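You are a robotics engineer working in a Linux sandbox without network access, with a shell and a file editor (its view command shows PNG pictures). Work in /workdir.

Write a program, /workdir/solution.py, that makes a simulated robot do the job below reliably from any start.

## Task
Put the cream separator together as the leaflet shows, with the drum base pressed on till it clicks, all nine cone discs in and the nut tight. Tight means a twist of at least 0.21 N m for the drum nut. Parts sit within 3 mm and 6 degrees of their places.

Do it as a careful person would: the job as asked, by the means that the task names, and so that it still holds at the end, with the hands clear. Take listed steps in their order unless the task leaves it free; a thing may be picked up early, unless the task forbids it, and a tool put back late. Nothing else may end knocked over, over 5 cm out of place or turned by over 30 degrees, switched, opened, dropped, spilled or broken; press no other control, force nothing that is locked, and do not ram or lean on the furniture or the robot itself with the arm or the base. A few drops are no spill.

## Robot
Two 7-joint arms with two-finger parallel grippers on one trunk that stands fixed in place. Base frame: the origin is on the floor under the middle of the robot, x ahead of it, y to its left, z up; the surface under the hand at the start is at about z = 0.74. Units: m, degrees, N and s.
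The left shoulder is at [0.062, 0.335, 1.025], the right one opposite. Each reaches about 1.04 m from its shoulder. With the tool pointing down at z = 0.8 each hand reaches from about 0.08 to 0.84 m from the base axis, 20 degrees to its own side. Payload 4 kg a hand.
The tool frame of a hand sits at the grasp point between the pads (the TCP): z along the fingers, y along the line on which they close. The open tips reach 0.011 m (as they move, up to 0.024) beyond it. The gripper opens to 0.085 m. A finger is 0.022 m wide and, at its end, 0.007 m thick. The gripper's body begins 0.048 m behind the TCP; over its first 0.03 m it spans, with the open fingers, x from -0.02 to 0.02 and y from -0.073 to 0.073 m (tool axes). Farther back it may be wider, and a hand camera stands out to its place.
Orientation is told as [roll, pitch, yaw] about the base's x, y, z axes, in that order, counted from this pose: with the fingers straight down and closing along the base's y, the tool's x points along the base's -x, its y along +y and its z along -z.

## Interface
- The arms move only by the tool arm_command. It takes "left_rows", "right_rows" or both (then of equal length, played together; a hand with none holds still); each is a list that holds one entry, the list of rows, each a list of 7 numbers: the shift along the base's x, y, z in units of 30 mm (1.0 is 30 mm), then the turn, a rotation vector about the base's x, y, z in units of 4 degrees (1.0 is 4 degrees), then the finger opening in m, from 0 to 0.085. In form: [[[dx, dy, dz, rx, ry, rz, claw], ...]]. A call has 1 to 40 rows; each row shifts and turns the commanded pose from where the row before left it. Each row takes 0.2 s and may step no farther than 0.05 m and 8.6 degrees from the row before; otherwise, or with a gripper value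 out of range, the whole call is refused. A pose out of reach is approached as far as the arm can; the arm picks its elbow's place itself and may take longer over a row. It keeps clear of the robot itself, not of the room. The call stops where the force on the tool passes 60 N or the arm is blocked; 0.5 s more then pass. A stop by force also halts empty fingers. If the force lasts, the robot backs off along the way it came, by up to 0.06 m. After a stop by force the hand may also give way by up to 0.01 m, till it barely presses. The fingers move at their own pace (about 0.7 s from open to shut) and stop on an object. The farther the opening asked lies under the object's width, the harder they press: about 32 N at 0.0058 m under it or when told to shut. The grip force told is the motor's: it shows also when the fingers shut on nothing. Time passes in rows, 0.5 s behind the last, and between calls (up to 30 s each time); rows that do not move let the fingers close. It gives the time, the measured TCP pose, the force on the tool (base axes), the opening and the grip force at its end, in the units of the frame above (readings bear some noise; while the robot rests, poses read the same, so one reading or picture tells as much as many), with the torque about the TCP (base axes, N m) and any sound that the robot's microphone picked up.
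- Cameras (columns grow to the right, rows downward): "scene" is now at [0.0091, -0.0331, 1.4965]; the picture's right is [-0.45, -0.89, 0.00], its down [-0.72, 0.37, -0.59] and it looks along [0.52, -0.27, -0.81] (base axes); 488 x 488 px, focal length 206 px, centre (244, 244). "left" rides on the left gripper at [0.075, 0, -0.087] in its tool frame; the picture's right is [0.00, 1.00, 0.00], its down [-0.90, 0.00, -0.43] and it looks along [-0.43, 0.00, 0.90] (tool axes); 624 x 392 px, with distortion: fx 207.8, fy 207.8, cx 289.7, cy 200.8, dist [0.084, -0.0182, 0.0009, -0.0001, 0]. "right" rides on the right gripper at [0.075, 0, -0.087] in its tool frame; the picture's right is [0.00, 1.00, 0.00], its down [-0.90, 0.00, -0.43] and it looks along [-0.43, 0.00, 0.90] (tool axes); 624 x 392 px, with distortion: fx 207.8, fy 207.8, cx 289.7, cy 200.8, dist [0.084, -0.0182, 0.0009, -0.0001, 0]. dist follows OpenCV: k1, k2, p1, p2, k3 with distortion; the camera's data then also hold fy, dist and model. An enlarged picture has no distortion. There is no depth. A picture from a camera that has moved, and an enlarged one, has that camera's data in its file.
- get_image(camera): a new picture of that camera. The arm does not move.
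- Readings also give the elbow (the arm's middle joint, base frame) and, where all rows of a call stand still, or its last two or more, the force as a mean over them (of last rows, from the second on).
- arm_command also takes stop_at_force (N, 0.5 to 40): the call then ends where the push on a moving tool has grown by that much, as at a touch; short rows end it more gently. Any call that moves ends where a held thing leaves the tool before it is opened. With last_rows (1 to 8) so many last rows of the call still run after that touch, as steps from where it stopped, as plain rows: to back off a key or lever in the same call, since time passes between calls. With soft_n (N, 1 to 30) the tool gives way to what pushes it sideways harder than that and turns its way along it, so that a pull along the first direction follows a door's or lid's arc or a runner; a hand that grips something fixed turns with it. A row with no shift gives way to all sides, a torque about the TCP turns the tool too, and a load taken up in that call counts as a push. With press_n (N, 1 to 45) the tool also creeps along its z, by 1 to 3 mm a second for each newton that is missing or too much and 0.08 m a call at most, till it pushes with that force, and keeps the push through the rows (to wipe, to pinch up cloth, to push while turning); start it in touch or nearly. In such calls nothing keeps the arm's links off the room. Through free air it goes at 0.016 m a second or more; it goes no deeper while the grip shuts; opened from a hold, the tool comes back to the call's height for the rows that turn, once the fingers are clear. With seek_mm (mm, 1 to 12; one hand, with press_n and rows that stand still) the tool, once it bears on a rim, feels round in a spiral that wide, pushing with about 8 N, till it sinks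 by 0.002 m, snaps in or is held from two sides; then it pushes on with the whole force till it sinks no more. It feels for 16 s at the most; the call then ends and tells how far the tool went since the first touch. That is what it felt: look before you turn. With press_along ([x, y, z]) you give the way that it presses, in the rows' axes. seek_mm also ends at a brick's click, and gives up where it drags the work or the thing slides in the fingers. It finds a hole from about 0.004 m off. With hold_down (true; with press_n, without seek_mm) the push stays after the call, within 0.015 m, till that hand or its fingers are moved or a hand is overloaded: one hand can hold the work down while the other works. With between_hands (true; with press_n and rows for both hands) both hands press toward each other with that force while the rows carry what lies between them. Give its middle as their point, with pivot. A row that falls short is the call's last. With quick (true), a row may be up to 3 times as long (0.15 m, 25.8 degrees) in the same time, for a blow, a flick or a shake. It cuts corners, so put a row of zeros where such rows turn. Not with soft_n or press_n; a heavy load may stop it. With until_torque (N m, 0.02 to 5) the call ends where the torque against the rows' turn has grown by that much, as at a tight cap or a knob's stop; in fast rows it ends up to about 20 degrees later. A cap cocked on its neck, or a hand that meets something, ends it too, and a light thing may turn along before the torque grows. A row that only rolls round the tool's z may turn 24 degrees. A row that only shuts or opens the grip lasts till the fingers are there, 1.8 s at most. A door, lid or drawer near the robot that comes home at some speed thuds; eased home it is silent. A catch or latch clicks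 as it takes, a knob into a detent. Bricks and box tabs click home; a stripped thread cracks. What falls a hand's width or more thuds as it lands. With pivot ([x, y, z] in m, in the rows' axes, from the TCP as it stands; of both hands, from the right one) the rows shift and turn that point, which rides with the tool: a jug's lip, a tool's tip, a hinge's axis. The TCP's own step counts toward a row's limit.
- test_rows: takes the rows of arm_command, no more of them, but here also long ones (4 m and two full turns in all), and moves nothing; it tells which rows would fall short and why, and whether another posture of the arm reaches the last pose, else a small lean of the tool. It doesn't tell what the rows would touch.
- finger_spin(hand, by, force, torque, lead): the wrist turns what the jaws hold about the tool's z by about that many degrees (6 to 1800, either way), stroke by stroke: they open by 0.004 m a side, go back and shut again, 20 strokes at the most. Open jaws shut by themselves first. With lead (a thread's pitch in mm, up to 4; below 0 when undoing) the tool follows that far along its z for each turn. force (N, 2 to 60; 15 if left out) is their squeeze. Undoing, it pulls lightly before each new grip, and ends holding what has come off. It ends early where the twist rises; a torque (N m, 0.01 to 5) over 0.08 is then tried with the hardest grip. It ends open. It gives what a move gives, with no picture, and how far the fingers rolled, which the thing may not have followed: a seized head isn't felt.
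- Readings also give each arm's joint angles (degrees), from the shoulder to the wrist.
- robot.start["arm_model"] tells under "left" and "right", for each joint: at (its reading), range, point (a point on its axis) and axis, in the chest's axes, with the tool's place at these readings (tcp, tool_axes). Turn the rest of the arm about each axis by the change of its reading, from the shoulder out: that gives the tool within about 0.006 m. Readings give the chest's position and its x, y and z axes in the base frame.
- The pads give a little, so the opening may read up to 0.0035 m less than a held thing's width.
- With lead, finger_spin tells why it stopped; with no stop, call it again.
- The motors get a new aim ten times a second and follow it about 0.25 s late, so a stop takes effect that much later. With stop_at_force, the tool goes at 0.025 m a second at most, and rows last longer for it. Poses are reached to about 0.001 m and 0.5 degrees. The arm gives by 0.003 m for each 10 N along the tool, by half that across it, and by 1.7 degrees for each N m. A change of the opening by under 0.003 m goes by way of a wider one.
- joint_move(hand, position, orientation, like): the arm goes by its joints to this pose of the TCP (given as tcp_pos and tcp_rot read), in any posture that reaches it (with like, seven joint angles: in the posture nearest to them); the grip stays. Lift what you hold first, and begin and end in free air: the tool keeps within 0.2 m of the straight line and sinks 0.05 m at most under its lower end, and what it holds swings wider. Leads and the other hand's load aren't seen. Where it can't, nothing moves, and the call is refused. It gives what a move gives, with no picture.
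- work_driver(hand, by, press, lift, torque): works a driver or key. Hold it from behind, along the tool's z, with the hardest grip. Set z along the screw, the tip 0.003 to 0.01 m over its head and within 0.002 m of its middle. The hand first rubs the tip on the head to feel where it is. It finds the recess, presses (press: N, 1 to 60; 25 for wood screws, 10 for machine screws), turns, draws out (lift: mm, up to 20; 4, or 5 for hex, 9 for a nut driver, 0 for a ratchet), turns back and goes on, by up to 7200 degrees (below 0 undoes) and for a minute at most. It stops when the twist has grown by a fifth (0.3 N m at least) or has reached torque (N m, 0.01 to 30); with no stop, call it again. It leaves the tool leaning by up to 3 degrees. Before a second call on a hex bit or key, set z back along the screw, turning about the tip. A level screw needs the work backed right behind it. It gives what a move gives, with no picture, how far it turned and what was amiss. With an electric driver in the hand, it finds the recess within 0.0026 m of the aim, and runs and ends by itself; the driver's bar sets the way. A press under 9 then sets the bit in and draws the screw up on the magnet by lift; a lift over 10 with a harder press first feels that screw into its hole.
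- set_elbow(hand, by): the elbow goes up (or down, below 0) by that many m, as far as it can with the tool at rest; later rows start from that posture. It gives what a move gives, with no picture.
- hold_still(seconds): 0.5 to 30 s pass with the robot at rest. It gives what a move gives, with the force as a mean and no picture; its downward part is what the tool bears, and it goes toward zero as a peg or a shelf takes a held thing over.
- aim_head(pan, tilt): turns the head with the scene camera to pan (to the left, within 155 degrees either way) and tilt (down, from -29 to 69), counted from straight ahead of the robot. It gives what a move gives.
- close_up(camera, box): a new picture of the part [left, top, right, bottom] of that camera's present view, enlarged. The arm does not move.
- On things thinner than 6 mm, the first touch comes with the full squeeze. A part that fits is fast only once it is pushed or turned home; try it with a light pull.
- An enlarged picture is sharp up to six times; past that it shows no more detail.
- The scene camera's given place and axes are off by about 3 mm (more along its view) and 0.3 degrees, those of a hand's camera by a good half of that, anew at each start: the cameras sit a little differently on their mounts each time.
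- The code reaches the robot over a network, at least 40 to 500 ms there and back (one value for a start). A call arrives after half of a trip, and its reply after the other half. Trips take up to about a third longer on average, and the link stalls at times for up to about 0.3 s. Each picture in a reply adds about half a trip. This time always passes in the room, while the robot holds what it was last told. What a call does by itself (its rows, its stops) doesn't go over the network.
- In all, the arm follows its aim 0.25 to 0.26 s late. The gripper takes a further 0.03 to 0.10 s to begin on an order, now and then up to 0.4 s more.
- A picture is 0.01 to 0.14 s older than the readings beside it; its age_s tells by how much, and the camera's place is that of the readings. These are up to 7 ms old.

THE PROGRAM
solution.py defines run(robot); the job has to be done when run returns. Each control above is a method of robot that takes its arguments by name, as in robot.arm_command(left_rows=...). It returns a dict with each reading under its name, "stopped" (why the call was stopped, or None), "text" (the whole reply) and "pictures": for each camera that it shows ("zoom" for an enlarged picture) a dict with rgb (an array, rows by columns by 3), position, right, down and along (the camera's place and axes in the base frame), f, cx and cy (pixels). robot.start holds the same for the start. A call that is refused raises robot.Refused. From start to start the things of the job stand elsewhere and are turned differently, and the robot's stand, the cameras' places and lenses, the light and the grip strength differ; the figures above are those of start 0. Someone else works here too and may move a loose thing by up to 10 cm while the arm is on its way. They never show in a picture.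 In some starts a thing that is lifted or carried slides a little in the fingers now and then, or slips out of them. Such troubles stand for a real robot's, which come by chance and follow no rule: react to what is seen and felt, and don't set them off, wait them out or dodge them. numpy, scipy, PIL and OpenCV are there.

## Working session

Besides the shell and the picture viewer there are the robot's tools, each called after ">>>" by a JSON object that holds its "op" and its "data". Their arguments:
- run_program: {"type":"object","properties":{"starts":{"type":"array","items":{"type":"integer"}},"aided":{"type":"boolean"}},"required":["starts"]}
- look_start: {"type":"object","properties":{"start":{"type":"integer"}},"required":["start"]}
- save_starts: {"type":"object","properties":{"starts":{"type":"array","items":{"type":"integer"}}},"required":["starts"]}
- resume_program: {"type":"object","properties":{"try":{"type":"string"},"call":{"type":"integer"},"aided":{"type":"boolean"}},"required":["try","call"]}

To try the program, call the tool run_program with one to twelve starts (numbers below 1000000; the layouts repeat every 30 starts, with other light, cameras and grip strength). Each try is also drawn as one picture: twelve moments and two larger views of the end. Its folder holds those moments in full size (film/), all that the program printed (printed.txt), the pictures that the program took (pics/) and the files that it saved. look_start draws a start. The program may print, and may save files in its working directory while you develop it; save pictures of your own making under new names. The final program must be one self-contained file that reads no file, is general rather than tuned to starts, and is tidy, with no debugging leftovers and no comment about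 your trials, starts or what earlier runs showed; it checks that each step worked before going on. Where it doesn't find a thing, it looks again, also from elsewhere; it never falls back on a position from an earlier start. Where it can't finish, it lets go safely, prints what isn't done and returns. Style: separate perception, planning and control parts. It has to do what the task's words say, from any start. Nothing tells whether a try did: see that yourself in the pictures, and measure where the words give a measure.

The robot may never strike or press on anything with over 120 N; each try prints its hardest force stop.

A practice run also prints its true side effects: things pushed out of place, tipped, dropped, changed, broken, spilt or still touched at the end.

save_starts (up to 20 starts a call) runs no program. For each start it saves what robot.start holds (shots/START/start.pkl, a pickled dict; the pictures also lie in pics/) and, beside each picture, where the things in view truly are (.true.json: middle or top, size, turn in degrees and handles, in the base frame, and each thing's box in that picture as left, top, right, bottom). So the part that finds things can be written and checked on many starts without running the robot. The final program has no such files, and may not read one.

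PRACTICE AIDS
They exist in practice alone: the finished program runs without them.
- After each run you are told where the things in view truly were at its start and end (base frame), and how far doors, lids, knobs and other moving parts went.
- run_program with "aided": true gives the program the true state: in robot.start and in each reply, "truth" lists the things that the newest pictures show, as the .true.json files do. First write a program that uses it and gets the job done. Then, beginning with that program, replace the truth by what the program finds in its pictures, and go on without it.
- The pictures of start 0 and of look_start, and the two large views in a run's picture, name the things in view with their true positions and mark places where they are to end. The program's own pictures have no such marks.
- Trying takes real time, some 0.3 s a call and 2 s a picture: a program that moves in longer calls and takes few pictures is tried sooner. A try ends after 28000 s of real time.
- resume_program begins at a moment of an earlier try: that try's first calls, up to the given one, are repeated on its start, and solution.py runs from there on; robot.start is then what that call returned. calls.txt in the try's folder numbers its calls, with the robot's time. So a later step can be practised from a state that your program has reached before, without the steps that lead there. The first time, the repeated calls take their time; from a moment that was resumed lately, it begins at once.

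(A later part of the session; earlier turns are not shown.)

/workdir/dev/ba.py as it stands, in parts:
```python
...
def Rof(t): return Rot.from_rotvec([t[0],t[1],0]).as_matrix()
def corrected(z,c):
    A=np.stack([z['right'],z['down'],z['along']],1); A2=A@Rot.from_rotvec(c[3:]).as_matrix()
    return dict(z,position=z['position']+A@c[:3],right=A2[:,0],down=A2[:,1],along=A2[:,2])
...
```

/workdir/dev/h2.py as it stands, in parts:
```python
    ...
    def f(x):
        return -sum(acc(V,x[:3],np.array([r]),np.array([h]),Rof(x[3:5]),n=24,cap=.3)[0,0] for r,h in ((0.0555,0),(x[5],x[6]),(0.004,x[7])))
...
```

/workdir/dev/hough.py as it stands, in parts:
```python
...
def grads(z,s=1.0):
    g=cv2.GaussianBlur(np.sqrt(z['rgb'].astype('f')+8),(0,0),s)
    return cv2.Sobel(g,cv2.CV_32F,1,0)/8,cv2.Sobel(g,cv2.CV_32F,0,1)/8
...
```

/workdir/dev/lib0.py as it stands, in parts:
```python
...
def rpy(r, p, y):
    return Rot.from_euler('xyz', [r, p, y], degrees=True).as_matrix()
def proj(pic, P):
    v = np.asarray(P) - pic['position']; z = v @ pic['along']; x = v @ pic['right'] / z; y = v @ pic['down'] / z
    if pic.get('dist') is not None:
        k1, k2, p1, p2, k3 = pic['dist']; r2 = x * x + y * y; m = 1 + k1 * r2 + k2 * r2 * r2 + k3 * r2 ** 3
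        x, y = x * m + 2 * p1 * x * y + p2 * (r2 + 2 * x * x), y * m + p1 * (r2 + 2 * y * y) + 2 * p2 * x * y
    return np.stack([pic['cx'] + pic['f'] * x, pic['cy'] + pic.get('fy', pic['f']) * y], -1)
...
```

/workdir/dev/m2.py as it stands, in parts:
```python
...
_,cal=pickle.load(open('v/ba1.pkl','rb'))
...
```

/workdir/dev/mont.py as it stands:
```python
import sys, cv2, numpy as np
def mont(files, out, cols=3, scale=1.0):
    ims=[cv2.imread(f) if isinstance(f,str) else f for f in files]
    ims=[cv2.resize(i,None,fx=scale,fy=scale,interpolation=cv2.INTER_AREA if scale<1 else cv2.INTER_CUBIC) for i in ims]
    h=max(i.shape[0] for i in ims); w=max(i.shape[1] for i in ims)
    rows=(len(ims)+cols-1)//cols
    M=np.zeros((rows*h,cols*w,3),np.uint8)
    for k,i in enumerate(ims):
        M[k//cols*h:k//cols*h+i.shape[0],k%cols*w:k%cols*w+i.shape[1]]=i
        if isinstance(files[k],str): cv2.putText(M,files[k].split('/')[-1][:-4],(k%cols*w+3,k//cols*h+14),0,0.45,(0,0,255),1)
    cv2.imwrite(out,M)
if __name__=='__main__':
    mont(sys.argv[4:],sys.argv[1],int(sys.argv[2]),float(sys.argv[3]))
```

View /workdir/v/a.png

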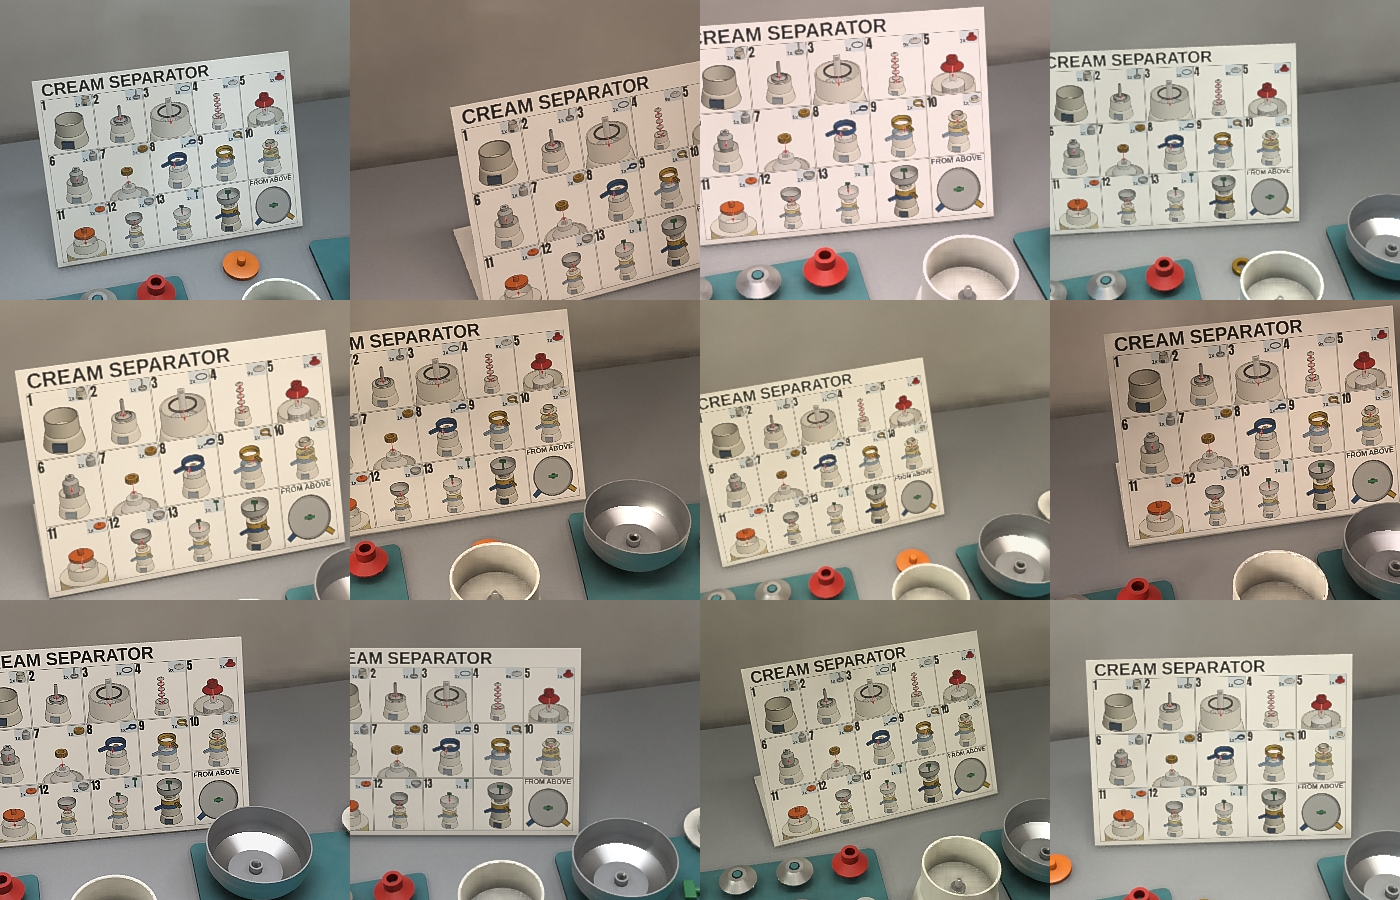

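View /workdir/v/b.png

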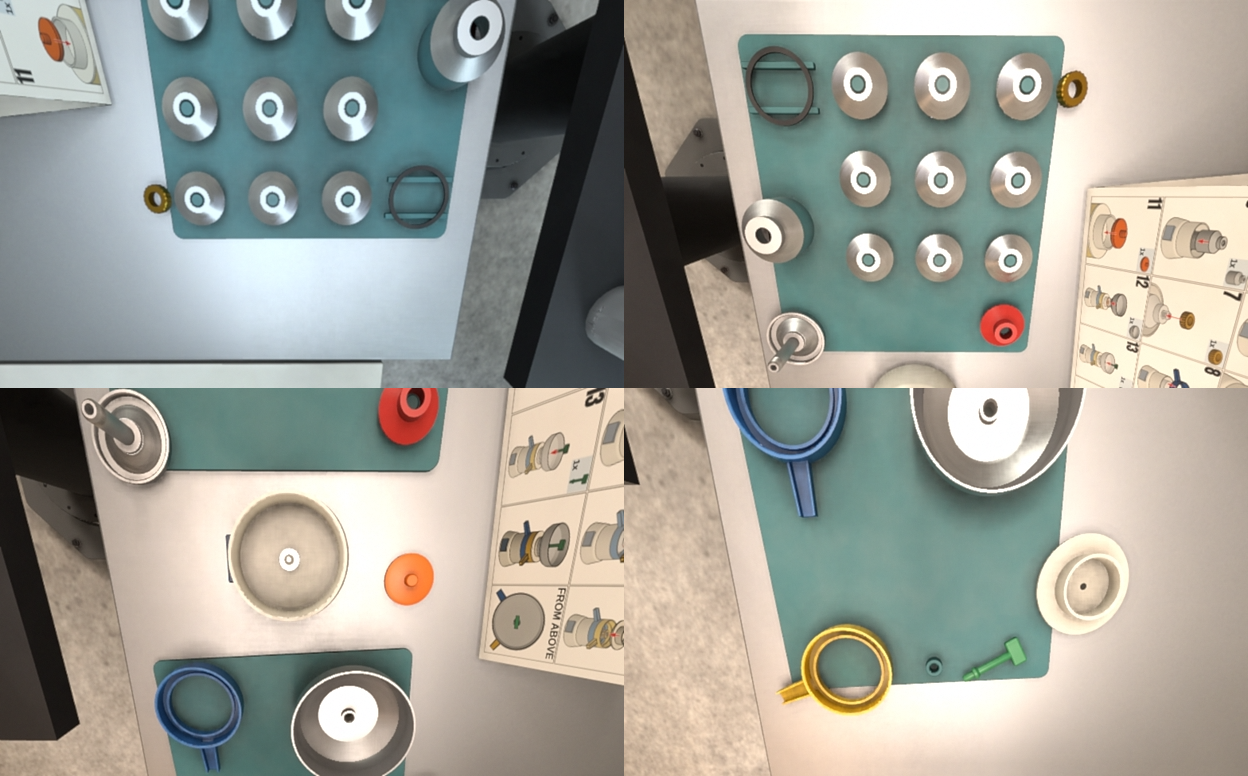

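```bash
cd /workdir; cat > dev/m5.py <<'EOF'
from m2 import *
L0=pickle.load(open('runs/005_start1/log.pkl','rb')); C=[corrected(z,cal[z['hand']]) for z in L0]
def segscore(V,T,segs,s):
    tot=0
    for z in V:
        for a,b in segs:
            a=np.array(a,float);b=np.array(b,float); P=(a+(b-a)*np.linspace(.08,.92,14)[:,None])/1000@T[:3,:3].T+T[:3,3]
            uv=proj(z,P); d=uv[-1]-uv[0]; d/=np.linalg.norm(d); F=(uv[None]-.5).astype('f')
            gx,gy=[cv2.remap(g,F,None,cv2.INTER_LINEAR)[0] for g in z['g']]
            a_=np.linalg.norm(gx*d[1]-gy*d[0],axis=-1)-2*np.linalg.norm(gx*d[0]+gy*d[1],axis=-1)
            tot+=np.tanh(np.maximum(a_,0)/(0.4/s)).mean()
    return tot/len(V)/len(segs)
def Tof(p,yaw,tilt=(0,0)):
    T=np.eye(4);T[:3,:3]=Rof(tilt)@rpy(0,0,yaw);T[:3,3]=p;return T
from scipy.optimize import differential_evolution as de
def opt(V,f,bounds):
    for z in V: z['g']=grads(z,1.3)
    r=de(lambda x:-segscore(V,*f(x),1.3),bounds,seed=1,maxiter=70,popsize=12,polish=False); print(np.round(r.x,2),r.fun); return r.x
def show(z,T,segs,box):
    im=cv2.resize(z['rgb'][...,::-1],None,fx=3,fy=3,interpolation=cv2.INTER_CUBIC); im=(255*(im/255.)**.7).astype(np.uint8); A=[]
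    for a,b in segs:
        P=(np.array(a,float)+(np.array(b,float)-a)*np.linspace(0,1,8)[:,None])/1000@T[:3,:3].T+T[:3,3]
        for u in proj(z,P): cv2.circle(im,(int(u[0]*3),int(u[1]*3)),1,(0,0,255),-1); A.append(u*3)
    c=np.mean(A,0).astype(int); c=np.clip(c,box,np.array(im.shape[1::-1])-box); return im[c[1]-box:c[1]+box,c[0]-box:c[0]+box]
ims=[]
def lab(x):
    yaw,X,W,Z1,Z0=x
    return Tof([.5134,-.1408,.74],yaw),[((X,-W,Z1),(X,W,Z1)),((X,-W,Z1),(X-9,-W,Z1)),((X,W,Z1),(X-9,W,Z1)),((X,W,Z1),(X,W,Z0)),((X,-W,Z1),(X,-W,Z0))]
x=opt(C[:3],lab,[(175,181),(66,72),(18,26),(33,48),(12,13)]); ims+=[show(z,*lab(x),190) for z in C[:3]]
def sn(x):
    yaw,W,w,Z0,Z1,X1=x
    return Tof([.356,-.313,.748],yaw),[((57,s*y,Z0),(X1,s*y,Z1)) for s in (-1,1) for y in (W,W-w)]
x=opt(C[9:12],sn,[(-25,-19),(7,12),(1.2,3),(14,26),(6,22),(101,101.1)]); ims+=[show(z,*sn(x),190) for z in C[9:12]]
mont(ims,'v/a.png',3)
# leaflet size from the scene close-up of start 12
z=pickle.load(open('runs/007_start12/log.pkl','rb'))[4]
def ray(u,v): return z['along']+z['right']*(u-z['cx'])/z['f']+z['down']*(v-z['cy'])/z['f']
g=cv2.cvtColor(z['rgb'],cv2.COLOR_RGB2GRAY); m=(g>170).astype(np.uint8); n,lb,st,_=cv2.connectedComponentsWithStats(m); k=1+st[1:,4].argmax()
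c=cv2.convexHull(np.argwhere(lb==k)[:,::-1].astype(np.int32)); q=cv2.approxPolyDP(c,8,True)[:,0]+.5; print(q)
q=q[np.argsort(q[:,1])]; B=[z['position']+ray(*p)*(0.742-z['position'][2])/ray(*p)[2] for p in q[2:]]; print(B,np.linalg.norm(B[0]-B[1]))
ex=(B[0]-B[1])/np.linalg.norm(B[0]-B[1]); back=np.cross(ex,[0,0,1]); back*=np.sign(back[0])
for lean in (25,30,35):
    up=back*np.sin(np.radians(lean))+[0,0,np.cos(np.radians(lean))]; nrm=np.cross(ex,up)
    print(lean,[((p:=z['position']+ray(*t)*((B[1]-z['position'])@nrm)/(ray(*t)@nrm)-B[1])@ex,p@up) for t in q[:2]])
EOF
python3 dev/m5.py
```

```text
[177.92  67.39  22.19  42.78  12.79] -0.9012406181686139
[-22.17   9.08   1.26  19.93  13.97 101.03] -0.8646985625283409
[[382.5 154.5]
 [380.5 337.5]
 [125.5 345.5]
 [116.5 160.5]]
[array([ 0.7009, -0.4063,  0.742 ]), array([0.7776, 0.0073, 0.742 ])] 0.4206160775212275
25 [(np.float64(0.41462823333564486), np.float64(0.3019164989602104)), (np.float64(0.004209443020834558), np.float64(0.30157871758794363))]
30 [(np.float64(0.421279328507546), np.float64(0.3006029168082063)), (np.float64(2.3866740084149734e-05), np.float64(0.3002577313640221))]
35 [(np.float64(0.427923143458445), np.float64(0.3015860242369037)), (np.float64(-0.004156881074506366), np.float64(0.30123081743400176))]
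```

View /workdir/v/a.png

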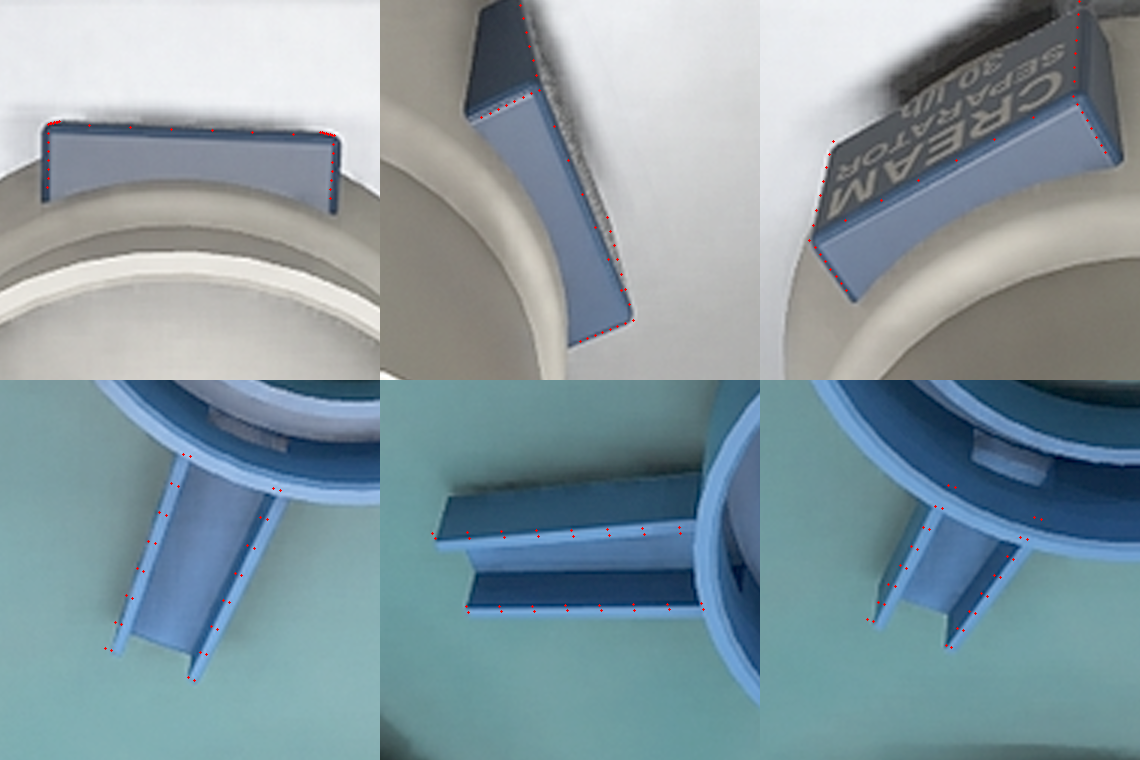

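```bash
cd /workdir && ls -la . dev v runs shots | head -150 && cat dev/lib0.py
```

```text
.:
total 40
drwxr-xr-x  8 agent agent 4096 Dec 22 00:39 .
drwxr-xr-x 22 root  root  4096 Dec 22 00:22 ..
drwxr-xr-x  2 agent agent 4096 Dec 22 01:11 dev
drwxr-xr-x  2 agent agent 4096 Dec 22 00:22 pics
drwxr-xr-x 19 agent agent 4096 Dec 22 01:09 runs
drwxr-xr-x 22 agent agent 4096 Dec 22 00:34 shots
-rw-r--r--  1 agent agent 6054 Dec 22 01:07 solution.py
drwxr-xr-x  3 agent agent 4096 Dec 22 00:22 start0
drwxr-xr-x  2 agent agent 4096 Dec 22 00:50 v

dev:
total 60
drwxr-xr-x 2 agent agent 4096 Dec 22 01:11 .
drwxr-xr-x 8 agent agent 4096 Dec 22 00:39 ..
-rw-r--r-- 1 agent agent 4696 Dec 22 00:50 ba.py
-rw-r--r-- 1 agent agent 1653 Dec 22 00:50 ba1.py
-rw-r--r-- 1 agent agent 1142 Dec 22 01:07 e1.py
-rw-r--r-- 1 agent agent 2096 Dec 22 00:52 h2.py
-rw-r--r-- 1 agent agent 2428 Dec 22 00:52 hough.py
-rw-r--r-- 1 agent agent 4912 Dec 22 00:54 lib0.py
-rw-r--r-- 1 agent agent 1507 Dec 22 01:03 m2.py
-rw-r--r-- 1 agent agent 2007 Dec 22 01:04 m3.py
-rw-r--r-- 1 agent agent 1285 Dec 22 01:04 m4.py
-rw-r--r-- 1 agent agent 2985 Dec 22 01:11 m5.py
-rw-r--r-- 1 agent agent  750 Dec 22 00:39 mont.py

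runs:
total 76
drwxr-xr-x 19 agent agent 4096 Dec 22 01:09 .
drwxr-xr-x  8 agent agent 4096 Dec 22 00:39 ..
drwxr-xr-x  3 agent agent 4096 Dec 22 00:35 002_start1
drwxr-xr-x  4 agent agent 4096 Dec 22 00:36 003_start1
drwxr-xr-x  4 agent agent 4096 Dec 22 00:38 004_start1
drwxr-xr-x  4 agent agent 4096 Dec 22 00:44 005_start1
drwxr-xr-x  4 agent agent 4096 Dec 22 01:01 006_start1
drwxr-xr-x  4 agent agent 4096 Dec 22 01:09 007_start0
drwxr-xr-x  4 agent agent 4096 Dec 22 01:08 007_start10
drwxr-xr-x  4 agent agent 4096 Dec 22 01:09 007_start11
drwxr-xr-x  4 agent agent 4096 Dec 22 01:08 007_start12
drwxr-xr-x  4 agent agent 4096 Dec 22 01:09 007_start2
drwxr-xr-x  4 agent agent 4096 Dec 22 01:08 007_start3
drwxr-xr-x  4 agent agent 4096 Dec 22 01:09 007_start4
drwxr-xr-x  4 agent agent 4096 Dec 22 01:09 007_start5
drwxr-xr-x  4 agent agent 4096 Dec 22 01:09 007_start6
drwxr-xr-x  4 agent agent 4096 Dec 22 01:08 007_start7
drwxr-xr-x  4 agent agent 4096 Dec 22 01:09 007_start8
drwxr-xr-x  4 agent agent 4096 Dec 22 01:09 007_start9

shots:
total 88
drwxr-xr-x 22 agent agent 4096 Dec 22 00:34 .
drwxr-xr-x  8 agent agent 4096 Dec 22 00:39 ..
drwxr-xr-x  3 agent agent 4096 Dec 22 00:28 0
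drwxr-xr-x  3 agent agent 4096 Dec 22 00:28 1
drwxr-xr-x  3 agent agent 4096 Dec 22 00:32 10
drwxr-xr-x  3 agent agent 4096 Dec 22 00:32 11
drwxr-xr-x  3 agent agent 4096 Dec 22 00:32 12
drwxr-xr-x  3 agent agent 4096 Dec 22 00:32 13
drwxr-xr-x  3 agent agent 4096 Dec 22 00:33 14
drwxr-xr-x  3 agent agent 4096 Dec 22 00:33 15
drwxr-xr-x  3 agent agent 4096 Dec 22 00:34 16
drwxr-xr-x  3 agent agent 4096 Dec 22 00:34 17
drwxr-xr-x  3 agent agent 4096 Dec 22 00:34 18
drwxr-xr-x  3 agent agent 4096 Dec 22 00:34 19
drwxr-xr-x  3 agent agent 4096 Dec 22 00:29 2
drwxr-xr-x  3 agent agent 4096 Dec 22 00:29 3
drwxr-xr-x  3 agent agent 4096 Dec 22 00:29 4
drwxr-xr-x  3 agent agent 4096 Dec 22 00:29 5
drwxr-xr-x  3 agent agent 4096 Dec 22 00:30 6
drwxr-xr-x  3 agent agent 4096 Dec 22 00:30 7
drwxr-xr-x  3 agent agent 4096 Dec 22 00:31 8
drwxr-xr-x  3 agent agent 4096 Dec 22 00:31 9

v:
total 3284
drwxr-xr-x 2 agent agent    4096 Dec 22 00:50 .
drwxr-xr-x 8 agent agent    4096 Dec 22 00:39 ..
-rw-r--r-- 1 agent agent  795565 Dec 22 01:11 a.png
-rw-r--r-- 1 agent agent 1319132 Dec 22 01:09 b.png
-rw-r--r-- 1 agent agent    2711 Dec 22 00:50 ba1.pkl
-rw-r--r-- 1 agent agent 1226190 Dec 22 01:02 c.png
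import numpy as np, cv2, time, pickle
from scipy.spatial.transform import Rotation as Rot
np.set_printoptions(precision=4, suppress=True, linewidth=160)
R0 = np.diag([-1.0, 1.0, -1.0])
def rpy(r, p, y):
    return Rot.from_euler('xyz', [r, p, y], degrees=True).as_matrix()
def proj(pic, P):
    v = np.asarray(P) - pic['position']; z = v @ pic['along']; x = v @ pic['right'] / z; y = v @ pic['down'] / z
    if pic.get('dist') is not None:
        k1, k2, p1, p2, k3 = pic['dist']; r2 = x * x + y * y; m = 1 + k1 * r2 + k2 * r2 * r2 + k3 * r2 ** 3
        x, y = x * m + 2 * p1 * x * y + p2 * (r2 + 2 * x * x), y * m + p1 * (r2 + 2 * y * y) + 2 * p2 * x * y
    return np.stack([pic['cx'] + pic['f'] * x, pic['cy'] + pic.get('fy', pic['f']) * y], -1)
class Bot:
    def __init__(s, robot):
        s.r = robot; s.last = robot.start; s.log = []
        s.grip = {h: min(0.085, robot.start[h + '_gripper_width']) for h in ('left', 'right')}
        s.cp = {h: s.pos(h) for h in s.grip}; s.cR = {h: s.rot(h) for h in s.grip}
        s.mount = {}; s.lens = {}
        for h in s.grip:
            if h not in robot.start['pictures']: pic = s.call('get_image', camera=h)['pictures'][h]
            else: pic = robot.start['pictures'][h]
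            s.lens[h] = pic
            R = s.rot(h)
            s.mount[h] = (R.T @ (pic['position'] - s.pos(h)), R.T @ np.stack([pic['right'], pic['down'], pic['along']], 1))
    def pos(s, h): return np.array(s.last[h + '_tcp_pos'], float)
    def rot(s, h): return rpy(*s.last[h + '_tcp_rot'])
    def cam(s, h):
        t, M = s.mount[h]; R = s.rot(h); A = R @ M
        return dict(s.lens[h], position=s.pos(h) + R @ t, right=A[:, 0], down=A[:, 1], along=A[:, 2])
    def call(s, name, **k):
        r = getattr(s.r, name)(**k)
        if 'left_tcp_pos' in r: s.last = r
        return r
    def sync(s, h):
        s.cp[h], s.cR[h] = s.pos(h), s.rot(h)
    def move(s, h, p=None, R=None, g=None, step=0.04, turn=8.0, extra=1, **k):
        p0, Ra = s.cp[h], s.cR[h]
        p = p0 if p is None else np.array(p, float)
        R = Ra if R is None else R
        if g is not None: s.grip[h] = g
        d = p - p0; w = np.degrees(Rot.from_matrix(R @ Ra.T).as_rotvec())
        n = int(max(1, np.ceil(np.linalg.norm(d) / step), np.ceil(np.linalg.norm(w) / turn)))
        rows = [[*(d / n / 0.03), *(w / n / 4), s.grip[h]]] * n + [[0, 0, 0, 0, 0, 0, s.grip[h]]] * extra
        rows = [[float(v) for v in r] for r in rows]
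        for i in range(0, len(rows), 40):
            r = s.call('arm_command', **{h + '_rows': [rows[i:i + 40]]}, **k)
            if r['stopped']: break
        s.cp[h], s.cR[h] = p, R
        if r['stopped'] or np.linalg.norm(s.pos(h) - p) > 0.01: print('STOP', r['stopped'], p, s.pos(h), r['text'].split('head pan')[-1]); s.sync(h)
        return r
    def err(s, h):
        return (s.pos(h) - s.cp[h]) * 1000, np.degrees(Rot.from_matrix(s.rot(h) @ s.cR[h].T).as_rotvec())
    def zoom(s, h, P, radius, tag='', pic=None):
        pic = pic or s.cam(h)
        u, w = proj(pic, P); H, W = pic['rgb'].shape[:2]
        hv = radius / np.linalg.norm(np.array(P) - pic['position']) * pic['f'] * 1.15; half = hv * W / H
        r = s.call('close_up', camera=h, box=[int(max(0, u - half)), int(max(0, w - hv)), int(min(W, u + half)), int(min(H, w + hv))])
        z = dict(r['pictures']['zoom']); z['tag'] = tag; z['hand'] = h
        if h != 'scene': z['tcp'] = s.pos(h); z['R'] = s.rot(h)
        s.log.append(z)
        return z
    def view(s, h, P, yaw, pitch, dist, radius, tag='', off=12):
        R = rpy(0, pitch, yaw); t, M = s.mount[h]; A = R @ M
        ray = A @ np.array([0, -np.sin(np.radians(off)), np.cos(np.radians(off))])
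        s.move(h, np.array(P) - dist * ray - R @ t, R, extra=2)
        print(tag, s.pos(h), *s.err(h), s.last[h + '_joint angles'])
        return s.zoom(h, P, radius, tag)
    def save(s, name='log.pkl'):
        pickle.dump(s.log, open(name, 'wb'))
    def jmove(s, h, p, R, **k):
        r = s.call('joint_move', hand=h, position=[float(v) for v in p], orientation=[float(v) for v in Rot.from_matrix(R).as_euler('xyz', degrees=True)], **k)
        s.cp[h], s.cR[h] = np.array(p, float), R
        print('jmove', h, *s.err(h), s.last[h + '_joint angles'], r['stopped'])
        return r
    def brief(s, h, tag=''):
        r = s.last
        print(tag, 't', r['time'], s.pos(h), r[h + '_tcp_rot'], 'err', s.err(h)[0], 'F', r[h + '_force'], 'T', r[h + '_ft_torque'], 'w', r[h + '_gripper_width'], r[h + '_grasp_force'], 'q', r[h + '_joint angles'], r['stopped'], r['text'].split('head pan, tilt:')[-1].split(']', 1)[-1].strip(), [l for l in r['text'].split('\n') if 'sound' in l or 'hear' in l])
    def goto(s, h, p, R=None, g=None, tol=0.0004):
        s.move(h, p, R, g)
        for i in range(3):
            e = s.pos(h) - p
            if np.linalg.norm(e) < tol: break
            s.move(h, s.cp[h] - e)
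```

```bash
cd /workdir && cat dev/ba.py && cat dev/m5.py && cat dev/e1.py && cat dev/mont.py && cat dev/m2.py
```

```text
import pickle, sys, numpy as np, cv2
sys.path.insert(0,'dev')
from lib0 import *
from scipy.optimize import least_squares
def inside(poly,rz):
    poly=np.array(poly,float)
    m=np.zeros((1500,1000),np.uint8); cv2.fillPoly(m,[np.round((poly+[0,10])*10).astype(np.int32)],1)
    m[:,:8]=m[:,8:9]
    m=cv2.erode(m,np.ones((7,7),np.uint8),borderType=cv2.BORDER_REPLICATE)
    i=np.clip((rz[...,1]+10)*10,0,1499).astype(int); j=np.clip(rz[...,0]*10,0,999).astype(int)
    return m[i,j]>0
def Rof(t): return Rot.from_rotvec([t[0],t[1],0]).as_matrix()
def corrected(z,c):
    A=np.stack([z['right'],z['down'],z['along']],1); A2=A@Rot.from_rotvec(c[3:]).as_matrix()
    return dict(z,position=z['position']+A@c[:3],right=A2[:,0],down=A2[:,1],along=A2[:,2])
def pts(pose,rz,th):
    return pose[:3]+np.stack([rz[:,0]*np.cos(th),rz[:,0]*np.sin(th),rz[:,1]],1)/1000@Rof(pose[3:]).T
def match(z,pose,edges,poly,rng,n=72):
    k=np.repeat(np.arange(len(edges)),n); th=np.tile(np.linspace(0,2*np.pi,n,endpoint=False),len(edges))
    P=pts(pose,edges[k],th)
    d=z['position']-P; d/=np.linalg.norm(d,axis=1,keepdims=True)
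    Q=((P[:,None]+d[:,None]*np.arange(1.0,160,0.8)[None,:,None]/1000)-pose[:3])@Rof(pose[3:])*1000
    vis=~inside(poly,np.stack([np.hypot(Q[...,0],Q[...,1]),Q[...,2]],-1)).any(1)
    uv=proj(z,P); t=proj(z,pts(pose,edges[k],th+1e-3))-uv; t/=np.linalg.norm(t,axis=1,keepdims=True); nr=np.stack([t[:,1],-t[:,0]],1)
    s=np.arange(-rng-1.5,rng+1.51,0.25)
    S=(uv[:,None]+nr[:,None]*s[None,:,None]-0.5).astype('f')
    if 'b' not in z: z['b']=cv2.GaussianBlur(z['rgb'].astype('f'),(0,0),0.7)
    prof=sum(cv2.remap(z['b'],(S[...,0]+o*t[:,:1]).astype('f'),(S[...,1]+o*t[:,1:]).astype('f'),cv2.INTER_LINEAR) for o in (-1.5,0,1.5))/3
    g=np.linalg.norm(prof[:,4:]-prof[:,:-4],axis=-1); s=s[2:-2]
    pk=(g[:,1:-1]>=g[:,2:])&(g[:,1:-1]>g[:,:-2]); sc=pk*np.sqrt(g[:,1:-1])*np.exp(-0.5*(s[1:-1]/rng)**2*2)
    j=sc.argmax(1)+1; i=np.arange(len(j))
    a,b,c=g[i,j-1],g[i,j],g[i,j+1]; off=s[j]+0.25*0.5*(a-c)/np.minimum(a-2*b+c,-1e-6)
    H,W=z['rgb'].shape[:2]
    ok=vis&(sc.max(1)>0)&(b>5)&(uv[:,0]>5)&(uv[:,0]<W-5)&(uv[:,1]>5)&(uv[:,1]<H-5)
    return k[ok],th[ok],(uv+nr*off[:,None])[ok],nr[ok],vis,uv
def solve(L,parts,cal,free_cal=True,free_edges=True,rngs=(4,3,2,2,1.5)):
    for rng in rngs:
        M=[]
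        for z in L:
            if z['tag'] in parts:
                p=parts[z['tag']]; m=match(corrected(z,cal[z['hand']]),p['pose'],p['edges'],p['poly'],rng); M.append((z,m))
        def unpack(x):
            i=0;c={};pp={}
            for h in cal: c[h]=cal[h]+x[i:i+6]*1e-3*free_cal; i+=6
            for n,p in parts.items():
                po=p['pose']+x[i:i+5]*1e-3*np.array([1,1,1,p.get('tilt',0),p.get('tilt',0)]); i+=5
                e=p['edges']+x[i:i+p['edges'].size].reshape(-1,2)*free_edges; i+=p['edges'].size
                e[0,1]=p['edges'][0,1]
                pp[n]=(po,e)
            return c,pp
        def res(x):
            c,pp=unpack(x); o=[]
            for z,(k,th,uv,nr,_,_) in M:
                po,e=pp[z['tag']]; o.append(((proj(corrected(z,c[z['hand']]),pts(po,e[k],th))-uv)*nr).sum(1))
            return np.concatenate(o+[x*0.05]+[np.r_[c[h][:3]/0.002,c[h][3:]/0.003]*3 for h in c])
        n=6*len(cal)+sum(5+p['edges'].size for p in parts.values()); x=np.zeros(n)
        for it in range(3):
            r=res(x); J=np.stack([(res(x+1e-3*np.eye(n)[i])-r)/1e-3 for i in range(n)],1)
            w=1/(1+(r/(rng/3))**2); w[-n-6*len(cal):]=1
            x=x-np.linalg.solve(J.T@(J*w[:,None]),J.T@(r*w))
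        c,pp=unpack(x); cal.update(c)
        for n_,(po,e) in pp.items(): parts[n_]['pose']=po; parts[n_]['edges']=e
    for h in cal: print(h,cal[h][:3]*1000,np.degrees(cal[h][3:]))
    for n_,p in parts.items():
        print(n_,p['pose'][:3],np.degrees(p['pose'][3:]),' '.join(f'({a:.2f},{b:.2f})' for a,b in p['edges']))
        st=[]
        for z,(k,th,uv,nr,vis,_) in M:
            if z['tag']==n_:
                r=((proj(corrected(z,cal[z['hand']]),pts(p['pose'],p['edges'][k],th))-uv)*nr).sum(1)
                st.append(f'{np.median(np.abs(r)):.2f}['+' '.join(f'{int(100*((np.abs(r)<0.7)&(k==j)).sum()/max(1,vis.reshape(-1,72)[j].sum()))}' for j in range(len(p['edges'])))+']')
        print('     ',*st)
def draw(z,p,cal,s=2):
    im=cv2.resize(z['rgb'][...,::-1],None,fx=s,fy=s,interpolation=cv2.INTER_CUBIC)
    m=match(corrected(z,cal[z['hand']]),p['pose'],p['edges'],p['poly'],2)
    for u in m[5][m[4]]: cv2.circle(im,(int(u[0]*s*8-4),int(u[1]*s*8-4)),8,(0,0,255),-1,cv2.LINE_AA,3)
    return im
def P(pose,edges,poly,tilt=0): return dict(pose=np.array(pose,float),edges=np.array(edges,float),poly=poly,tilt=tilt)
from m2 import *
L0=pickle.load(open('runs/005_start1/log.pkl','rb')); C=[corrected(z,cal[z['hand']]) for z in L0]
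def segscore(V,T,segs,s):
    tot=0
    for z in V:
        for a,b in segs:
            a=np.array(a,float);b=np.array(b,float); P=(a+(b-a)*np.linspace(.08,.92,14)[:,None])/1000@T[:3,:3].T+T[:3,3]
            uv=proj(z,P); d=uv[-1]-uv[0]; d/=np.linalg.norm(d); F=(uv[None]-.5).astype('f')
            gx,gy=[cv2.remap(g,F,None,cv2.INTER_LINEAR)[0] for g in z['g']]
            a_=np.linalg.norm(gx*d[1]-gy*d[0],axis=-1)-2*np.linalg.norm(gx*d[0]+gy*d[1],axis=-1)
            tot+=np.tanh(np.maximum(a_,0)/(0.4/s)).mean()
    return tot/len(V)/len(segs)
def Tof(p,yaw,tilt=(0,0)):
    T=np.eye(4);T[:3,:3]=Rof(tilt)@rpy(0,0,yaw);T[:3,3]=p;return T
from scipy.optimize import differential_evolution as de
def opt(V,f,bounds):
    for z in V: z['g']=grads(z,1.3)
    r=de(lambda x:-segscore(V,*f(x),1.3),bounds,seed=1,maxiter=70,popsize=12,polish=False); print(np.round(r.x,2),r.fun); return r.x
def show(z,T,segs,box):
    im=cv2.resize(z['rgb'][...,::-1],None,fx=3,fy=3,interpolation=cv2.INTER_CUBIC); im=(255*(im/255.)**.7).astype(np.uint8); A=[]
    for a,b in segs:
        P=(np.array(a,float)+(np.array(b,float)-a)*np.linspace(0,1,8)[:,None])/1000@T[:3,:3].T+T[:3,3]
        for u in proj(z,P): cv2.circle(im,(int(u[0]*3),int(u[1]*3)),1,(0,0,255),-1); A.append(u*3)
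    c=np.mean(A,0).astype(int); c=np.clip(c,box,np.array(im.shape[1::-1])-box); return im[c[1]-box:c[1]+box,c[0]-box:c[0]+box]
ims=[]
def lab(x):
    yaw,X,W,Z1,Z0=x
    return Tof([.5134,-.1408,.74],yaw),[((X,-W,Z1),(X,W,Z1)),((X,-W,Z1),(X-9,-W,Z1)),((X,W,Z1),(X-9,W,Z1)),((X,W,Z1),(X,W,Z0)),((X,-W,Z1),(X,-W,Z0))]
x=opt(C[:3],lab,[(175,181),(66,72),(18,26),(33,48),(12,13)]); ims+=[show(z,*lab(x),190) for z in C[:3]]
def sn(x):
    yaw,W,w,Z0,Z1,X1=x
    return Tof([.356,-.313,.748],yaw),[((57,s*y,Z0),(X1,s*y,Z1)) for s in (-1,1) for y in (W,W-w)]
x=opt(C[9:12],sn,[(-25,-19),(7,12),(1.2,3),(14,26),(6,22),(101,101.1)]); ims+=[show(z,*sn(x),190) for z in C[9:12]]
mont(ims,'v/a.png',3)
# leaflet size from the scene close-up of start 12
z=pickle.load(open('runs/007_start12/log.pkl','rb'))[4]
def ray(u,v): return z['along']+z['right']*(u-z['cx'])/z['f']+z['down']*(v-z['cy'])/z['f']
g=cv2.cvtColor(z['rgb'],cv2.COLOR_RGB2GRAY); m=(g>170).astype(np.uint8); n,lb,st,_=cv2.connectedComponentsWithStats(m); k=1+st[1:,4].argmax()
c=cv2.convexHull(np.argwhere(lb==k)[:,::-1].astype(np.int32)); q=cv2.approxPolyDP(c,8,True)[:,0]+.5; print(q)
q=q[np.argsort(q[:,1])]; B=[z['position']+ray(*p)*(0.742-z['position'][2])/ray(*p)[2] for p in q[2:]]; print(B,np.linalg.norm(B[0]-B[1]))
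ex=(B[0]-B[1])/np.linalg.norm(B[0]-B[1]); back=np.cross(ex,[0,0,1]); back*=np.sign(back[0])
for lean in (25,30,35):
    up=back*np.sin(np.radians(lean))+[0,0,np.cos(np.radians(lean))]; nrm=np.cross(ex,up)
    print(lean,[((p:=z['position']+ray(*t)*((B[1]-z['position'])@nrm)/(ray(*t)@nrm)-B[1])@ex,p@up) for t in q[:2]])
def run(robot):
    t0 = time.time()
    b = Bot(robot)
    Q = []
    def note(h):
        Q.append((h, b.pos(h), b.rot(h), b.last[h + '_joint angles'], b.last[h + '_elbow'])); print(h, b.pos(h), b.last[h + '_tcp_rot'], b.last[h + '_joint angles'])
    def shot(h):
        z = dict(b.call('close_up', camera=h, box=[120, 0, 470, 220])['pictures']['zoom']); z['tag'] = 'survey'; z['hand'] = h; z['tcp'] = b.pos(h); z['R'] = b.rot(h); b.log.append(z); note(h)
    b.move('left', [0.50, 0.22, 1.16], rpy(0, 0, 90), extra=2); shot('left')
    b.move('left', [0.40, 0.55, 1.16], rpy(0, 0, 90), extra=0); note('left')
    for y in (0.02, -0.30, -0.62):
        b.move('right', [0.52, y, 1.16], rpy(0, 0, -90), extra=2); shot('right')
    b.move('right', [0.30, -0.75, 1.16], rpy(0, 0, -90), extra=0); note('right')
    b.call('aim_head', pan=-13, tilt=38)
    z = dict(b.call('close_up', camera='scene', box=[164, 164, 324, 324])['pictures']['zoom']); z['tag'] = 'leaflet'; z['hand'] = 'scene'; b.log.append(z)
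    b.log.append(dict(tag='meta', Q=Q, start={k: v for k, v in robot.start.items()}))
    b.save()
    print('wall', time.time() - t0)
import sys, cv2, numpy as np
def mont(files, out, cols=3, scale=1.0):
    ims=[cv2.imread(f) if isinstance(f,str) else f for f in files]
    ims=[cv2.resize(i,None,fx=scale,fy=scale,interpolation=cv2.INTER_AREA if scale<1 else cv2.INTER_CUBIC) for i in ims]
    h=max(i.shape[0] for i in ims); w=max(i.shape[1] for i in ims)
    rows=(len(ims)+cols-1)//cols
    M=np.zeros((rows*h,cols*w,3),np.uint8)
    for k,i in enumerate(ims):
        M[k//cols*h:k//cols*h+i.shape[0],k%cols*w:k%cols*w+i.shape[1]]=i
        if isinstance(files[k],str): cv2.putText(M,files[k].split('/')[-1][:-4],(k%cols*w+3,k//cols*h+14),0,0.45,(0,0,255),1)
    cv2.imwrite(out,M)
if __name__=='__main__':
    mont(sys.argv[4:],sys.argv[1],int(sys.argv[2]),float(sys.argv[3]))
from ba import *
from h2 import *
from mont import mont
_,cal=pickle.load(open('v/ba1.pkl','rb'))
L=pickle.load(open('runs/006_start1/log.pkl','rb'))
def ortho(z,O,ex,ey,xr,yr,s=4):
    z=corrected(z,cal[z['hand']])
    X,Y=np.meshgrid(np.arange(*xr,1/s),np.arange(yr[1],yr[0],-1/s))
    uv=proj(z,O+(X[...,None]*ex+Y[...,None]*ey)/1000).astype('f')-0.5
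    im=cv2.remap((255*(z['rgb'][...,::-1]/255.)**0.6).astype(np.uint8),uv,None,cv2.INTER_CUBIC)
    ov=im.copy()
    for x in range(-200,200,10):
        if xr[0]<=x<xr[1]:
            cv2.line(ov,(int((x-xr[0])*s),0),(int((x-xr[0])*s),9999),(0,255,255) if x%50 else (0,0,255),1)
            if x%20==0: cv2.putText(im,str(x),(int((x-xr[0])*s)+2,10),0,0.35,(255,255,255),1)
        if yr[0]<=x<yr[1]:
            cv2.line(ov,(0,int((yr[1]-x)*s)),(9999,int((yr[1]-x)*s)),(0,255,255) if x%50 else (0,0,255),1); cv2.putText(im,str(x),(0,int((yr[1]-x)*s)-2),0,0.35,(255,255,255),1)
    return cv2.addWeighted(im,0.75,ov,0.25,0)
if __name__=='__main__':
    O=np.array([0.4502,-0.2515,1.0803]); O2=np.array([0.4502,-0.2502,1.0792]); ex=np.array([1.,0,0]);ez=np.array([0,0,1.])
    ims=[ortho(L[2],O,ex,ez,(-105,75),(-30,150),2.5)]+[ortho(L[i],O2+[0,0.008,0],ex,ez,(-85,85),(-30,150),2.5) for i in (6,7,8,9)]
    f=sorted(__import__('glob').glob('runs/006_start1/film/*'))[4]; im=cv2.imread(f); print(im.shape)
    ims.append(cv2.resize(im[int(im.shape[0]*.3):int(im.shape[0]*.7),int(im.shape[1]*.3):int(im.shape[1]*.7)],(440,440)))
    mont(ims,'v/a.png',3)
```

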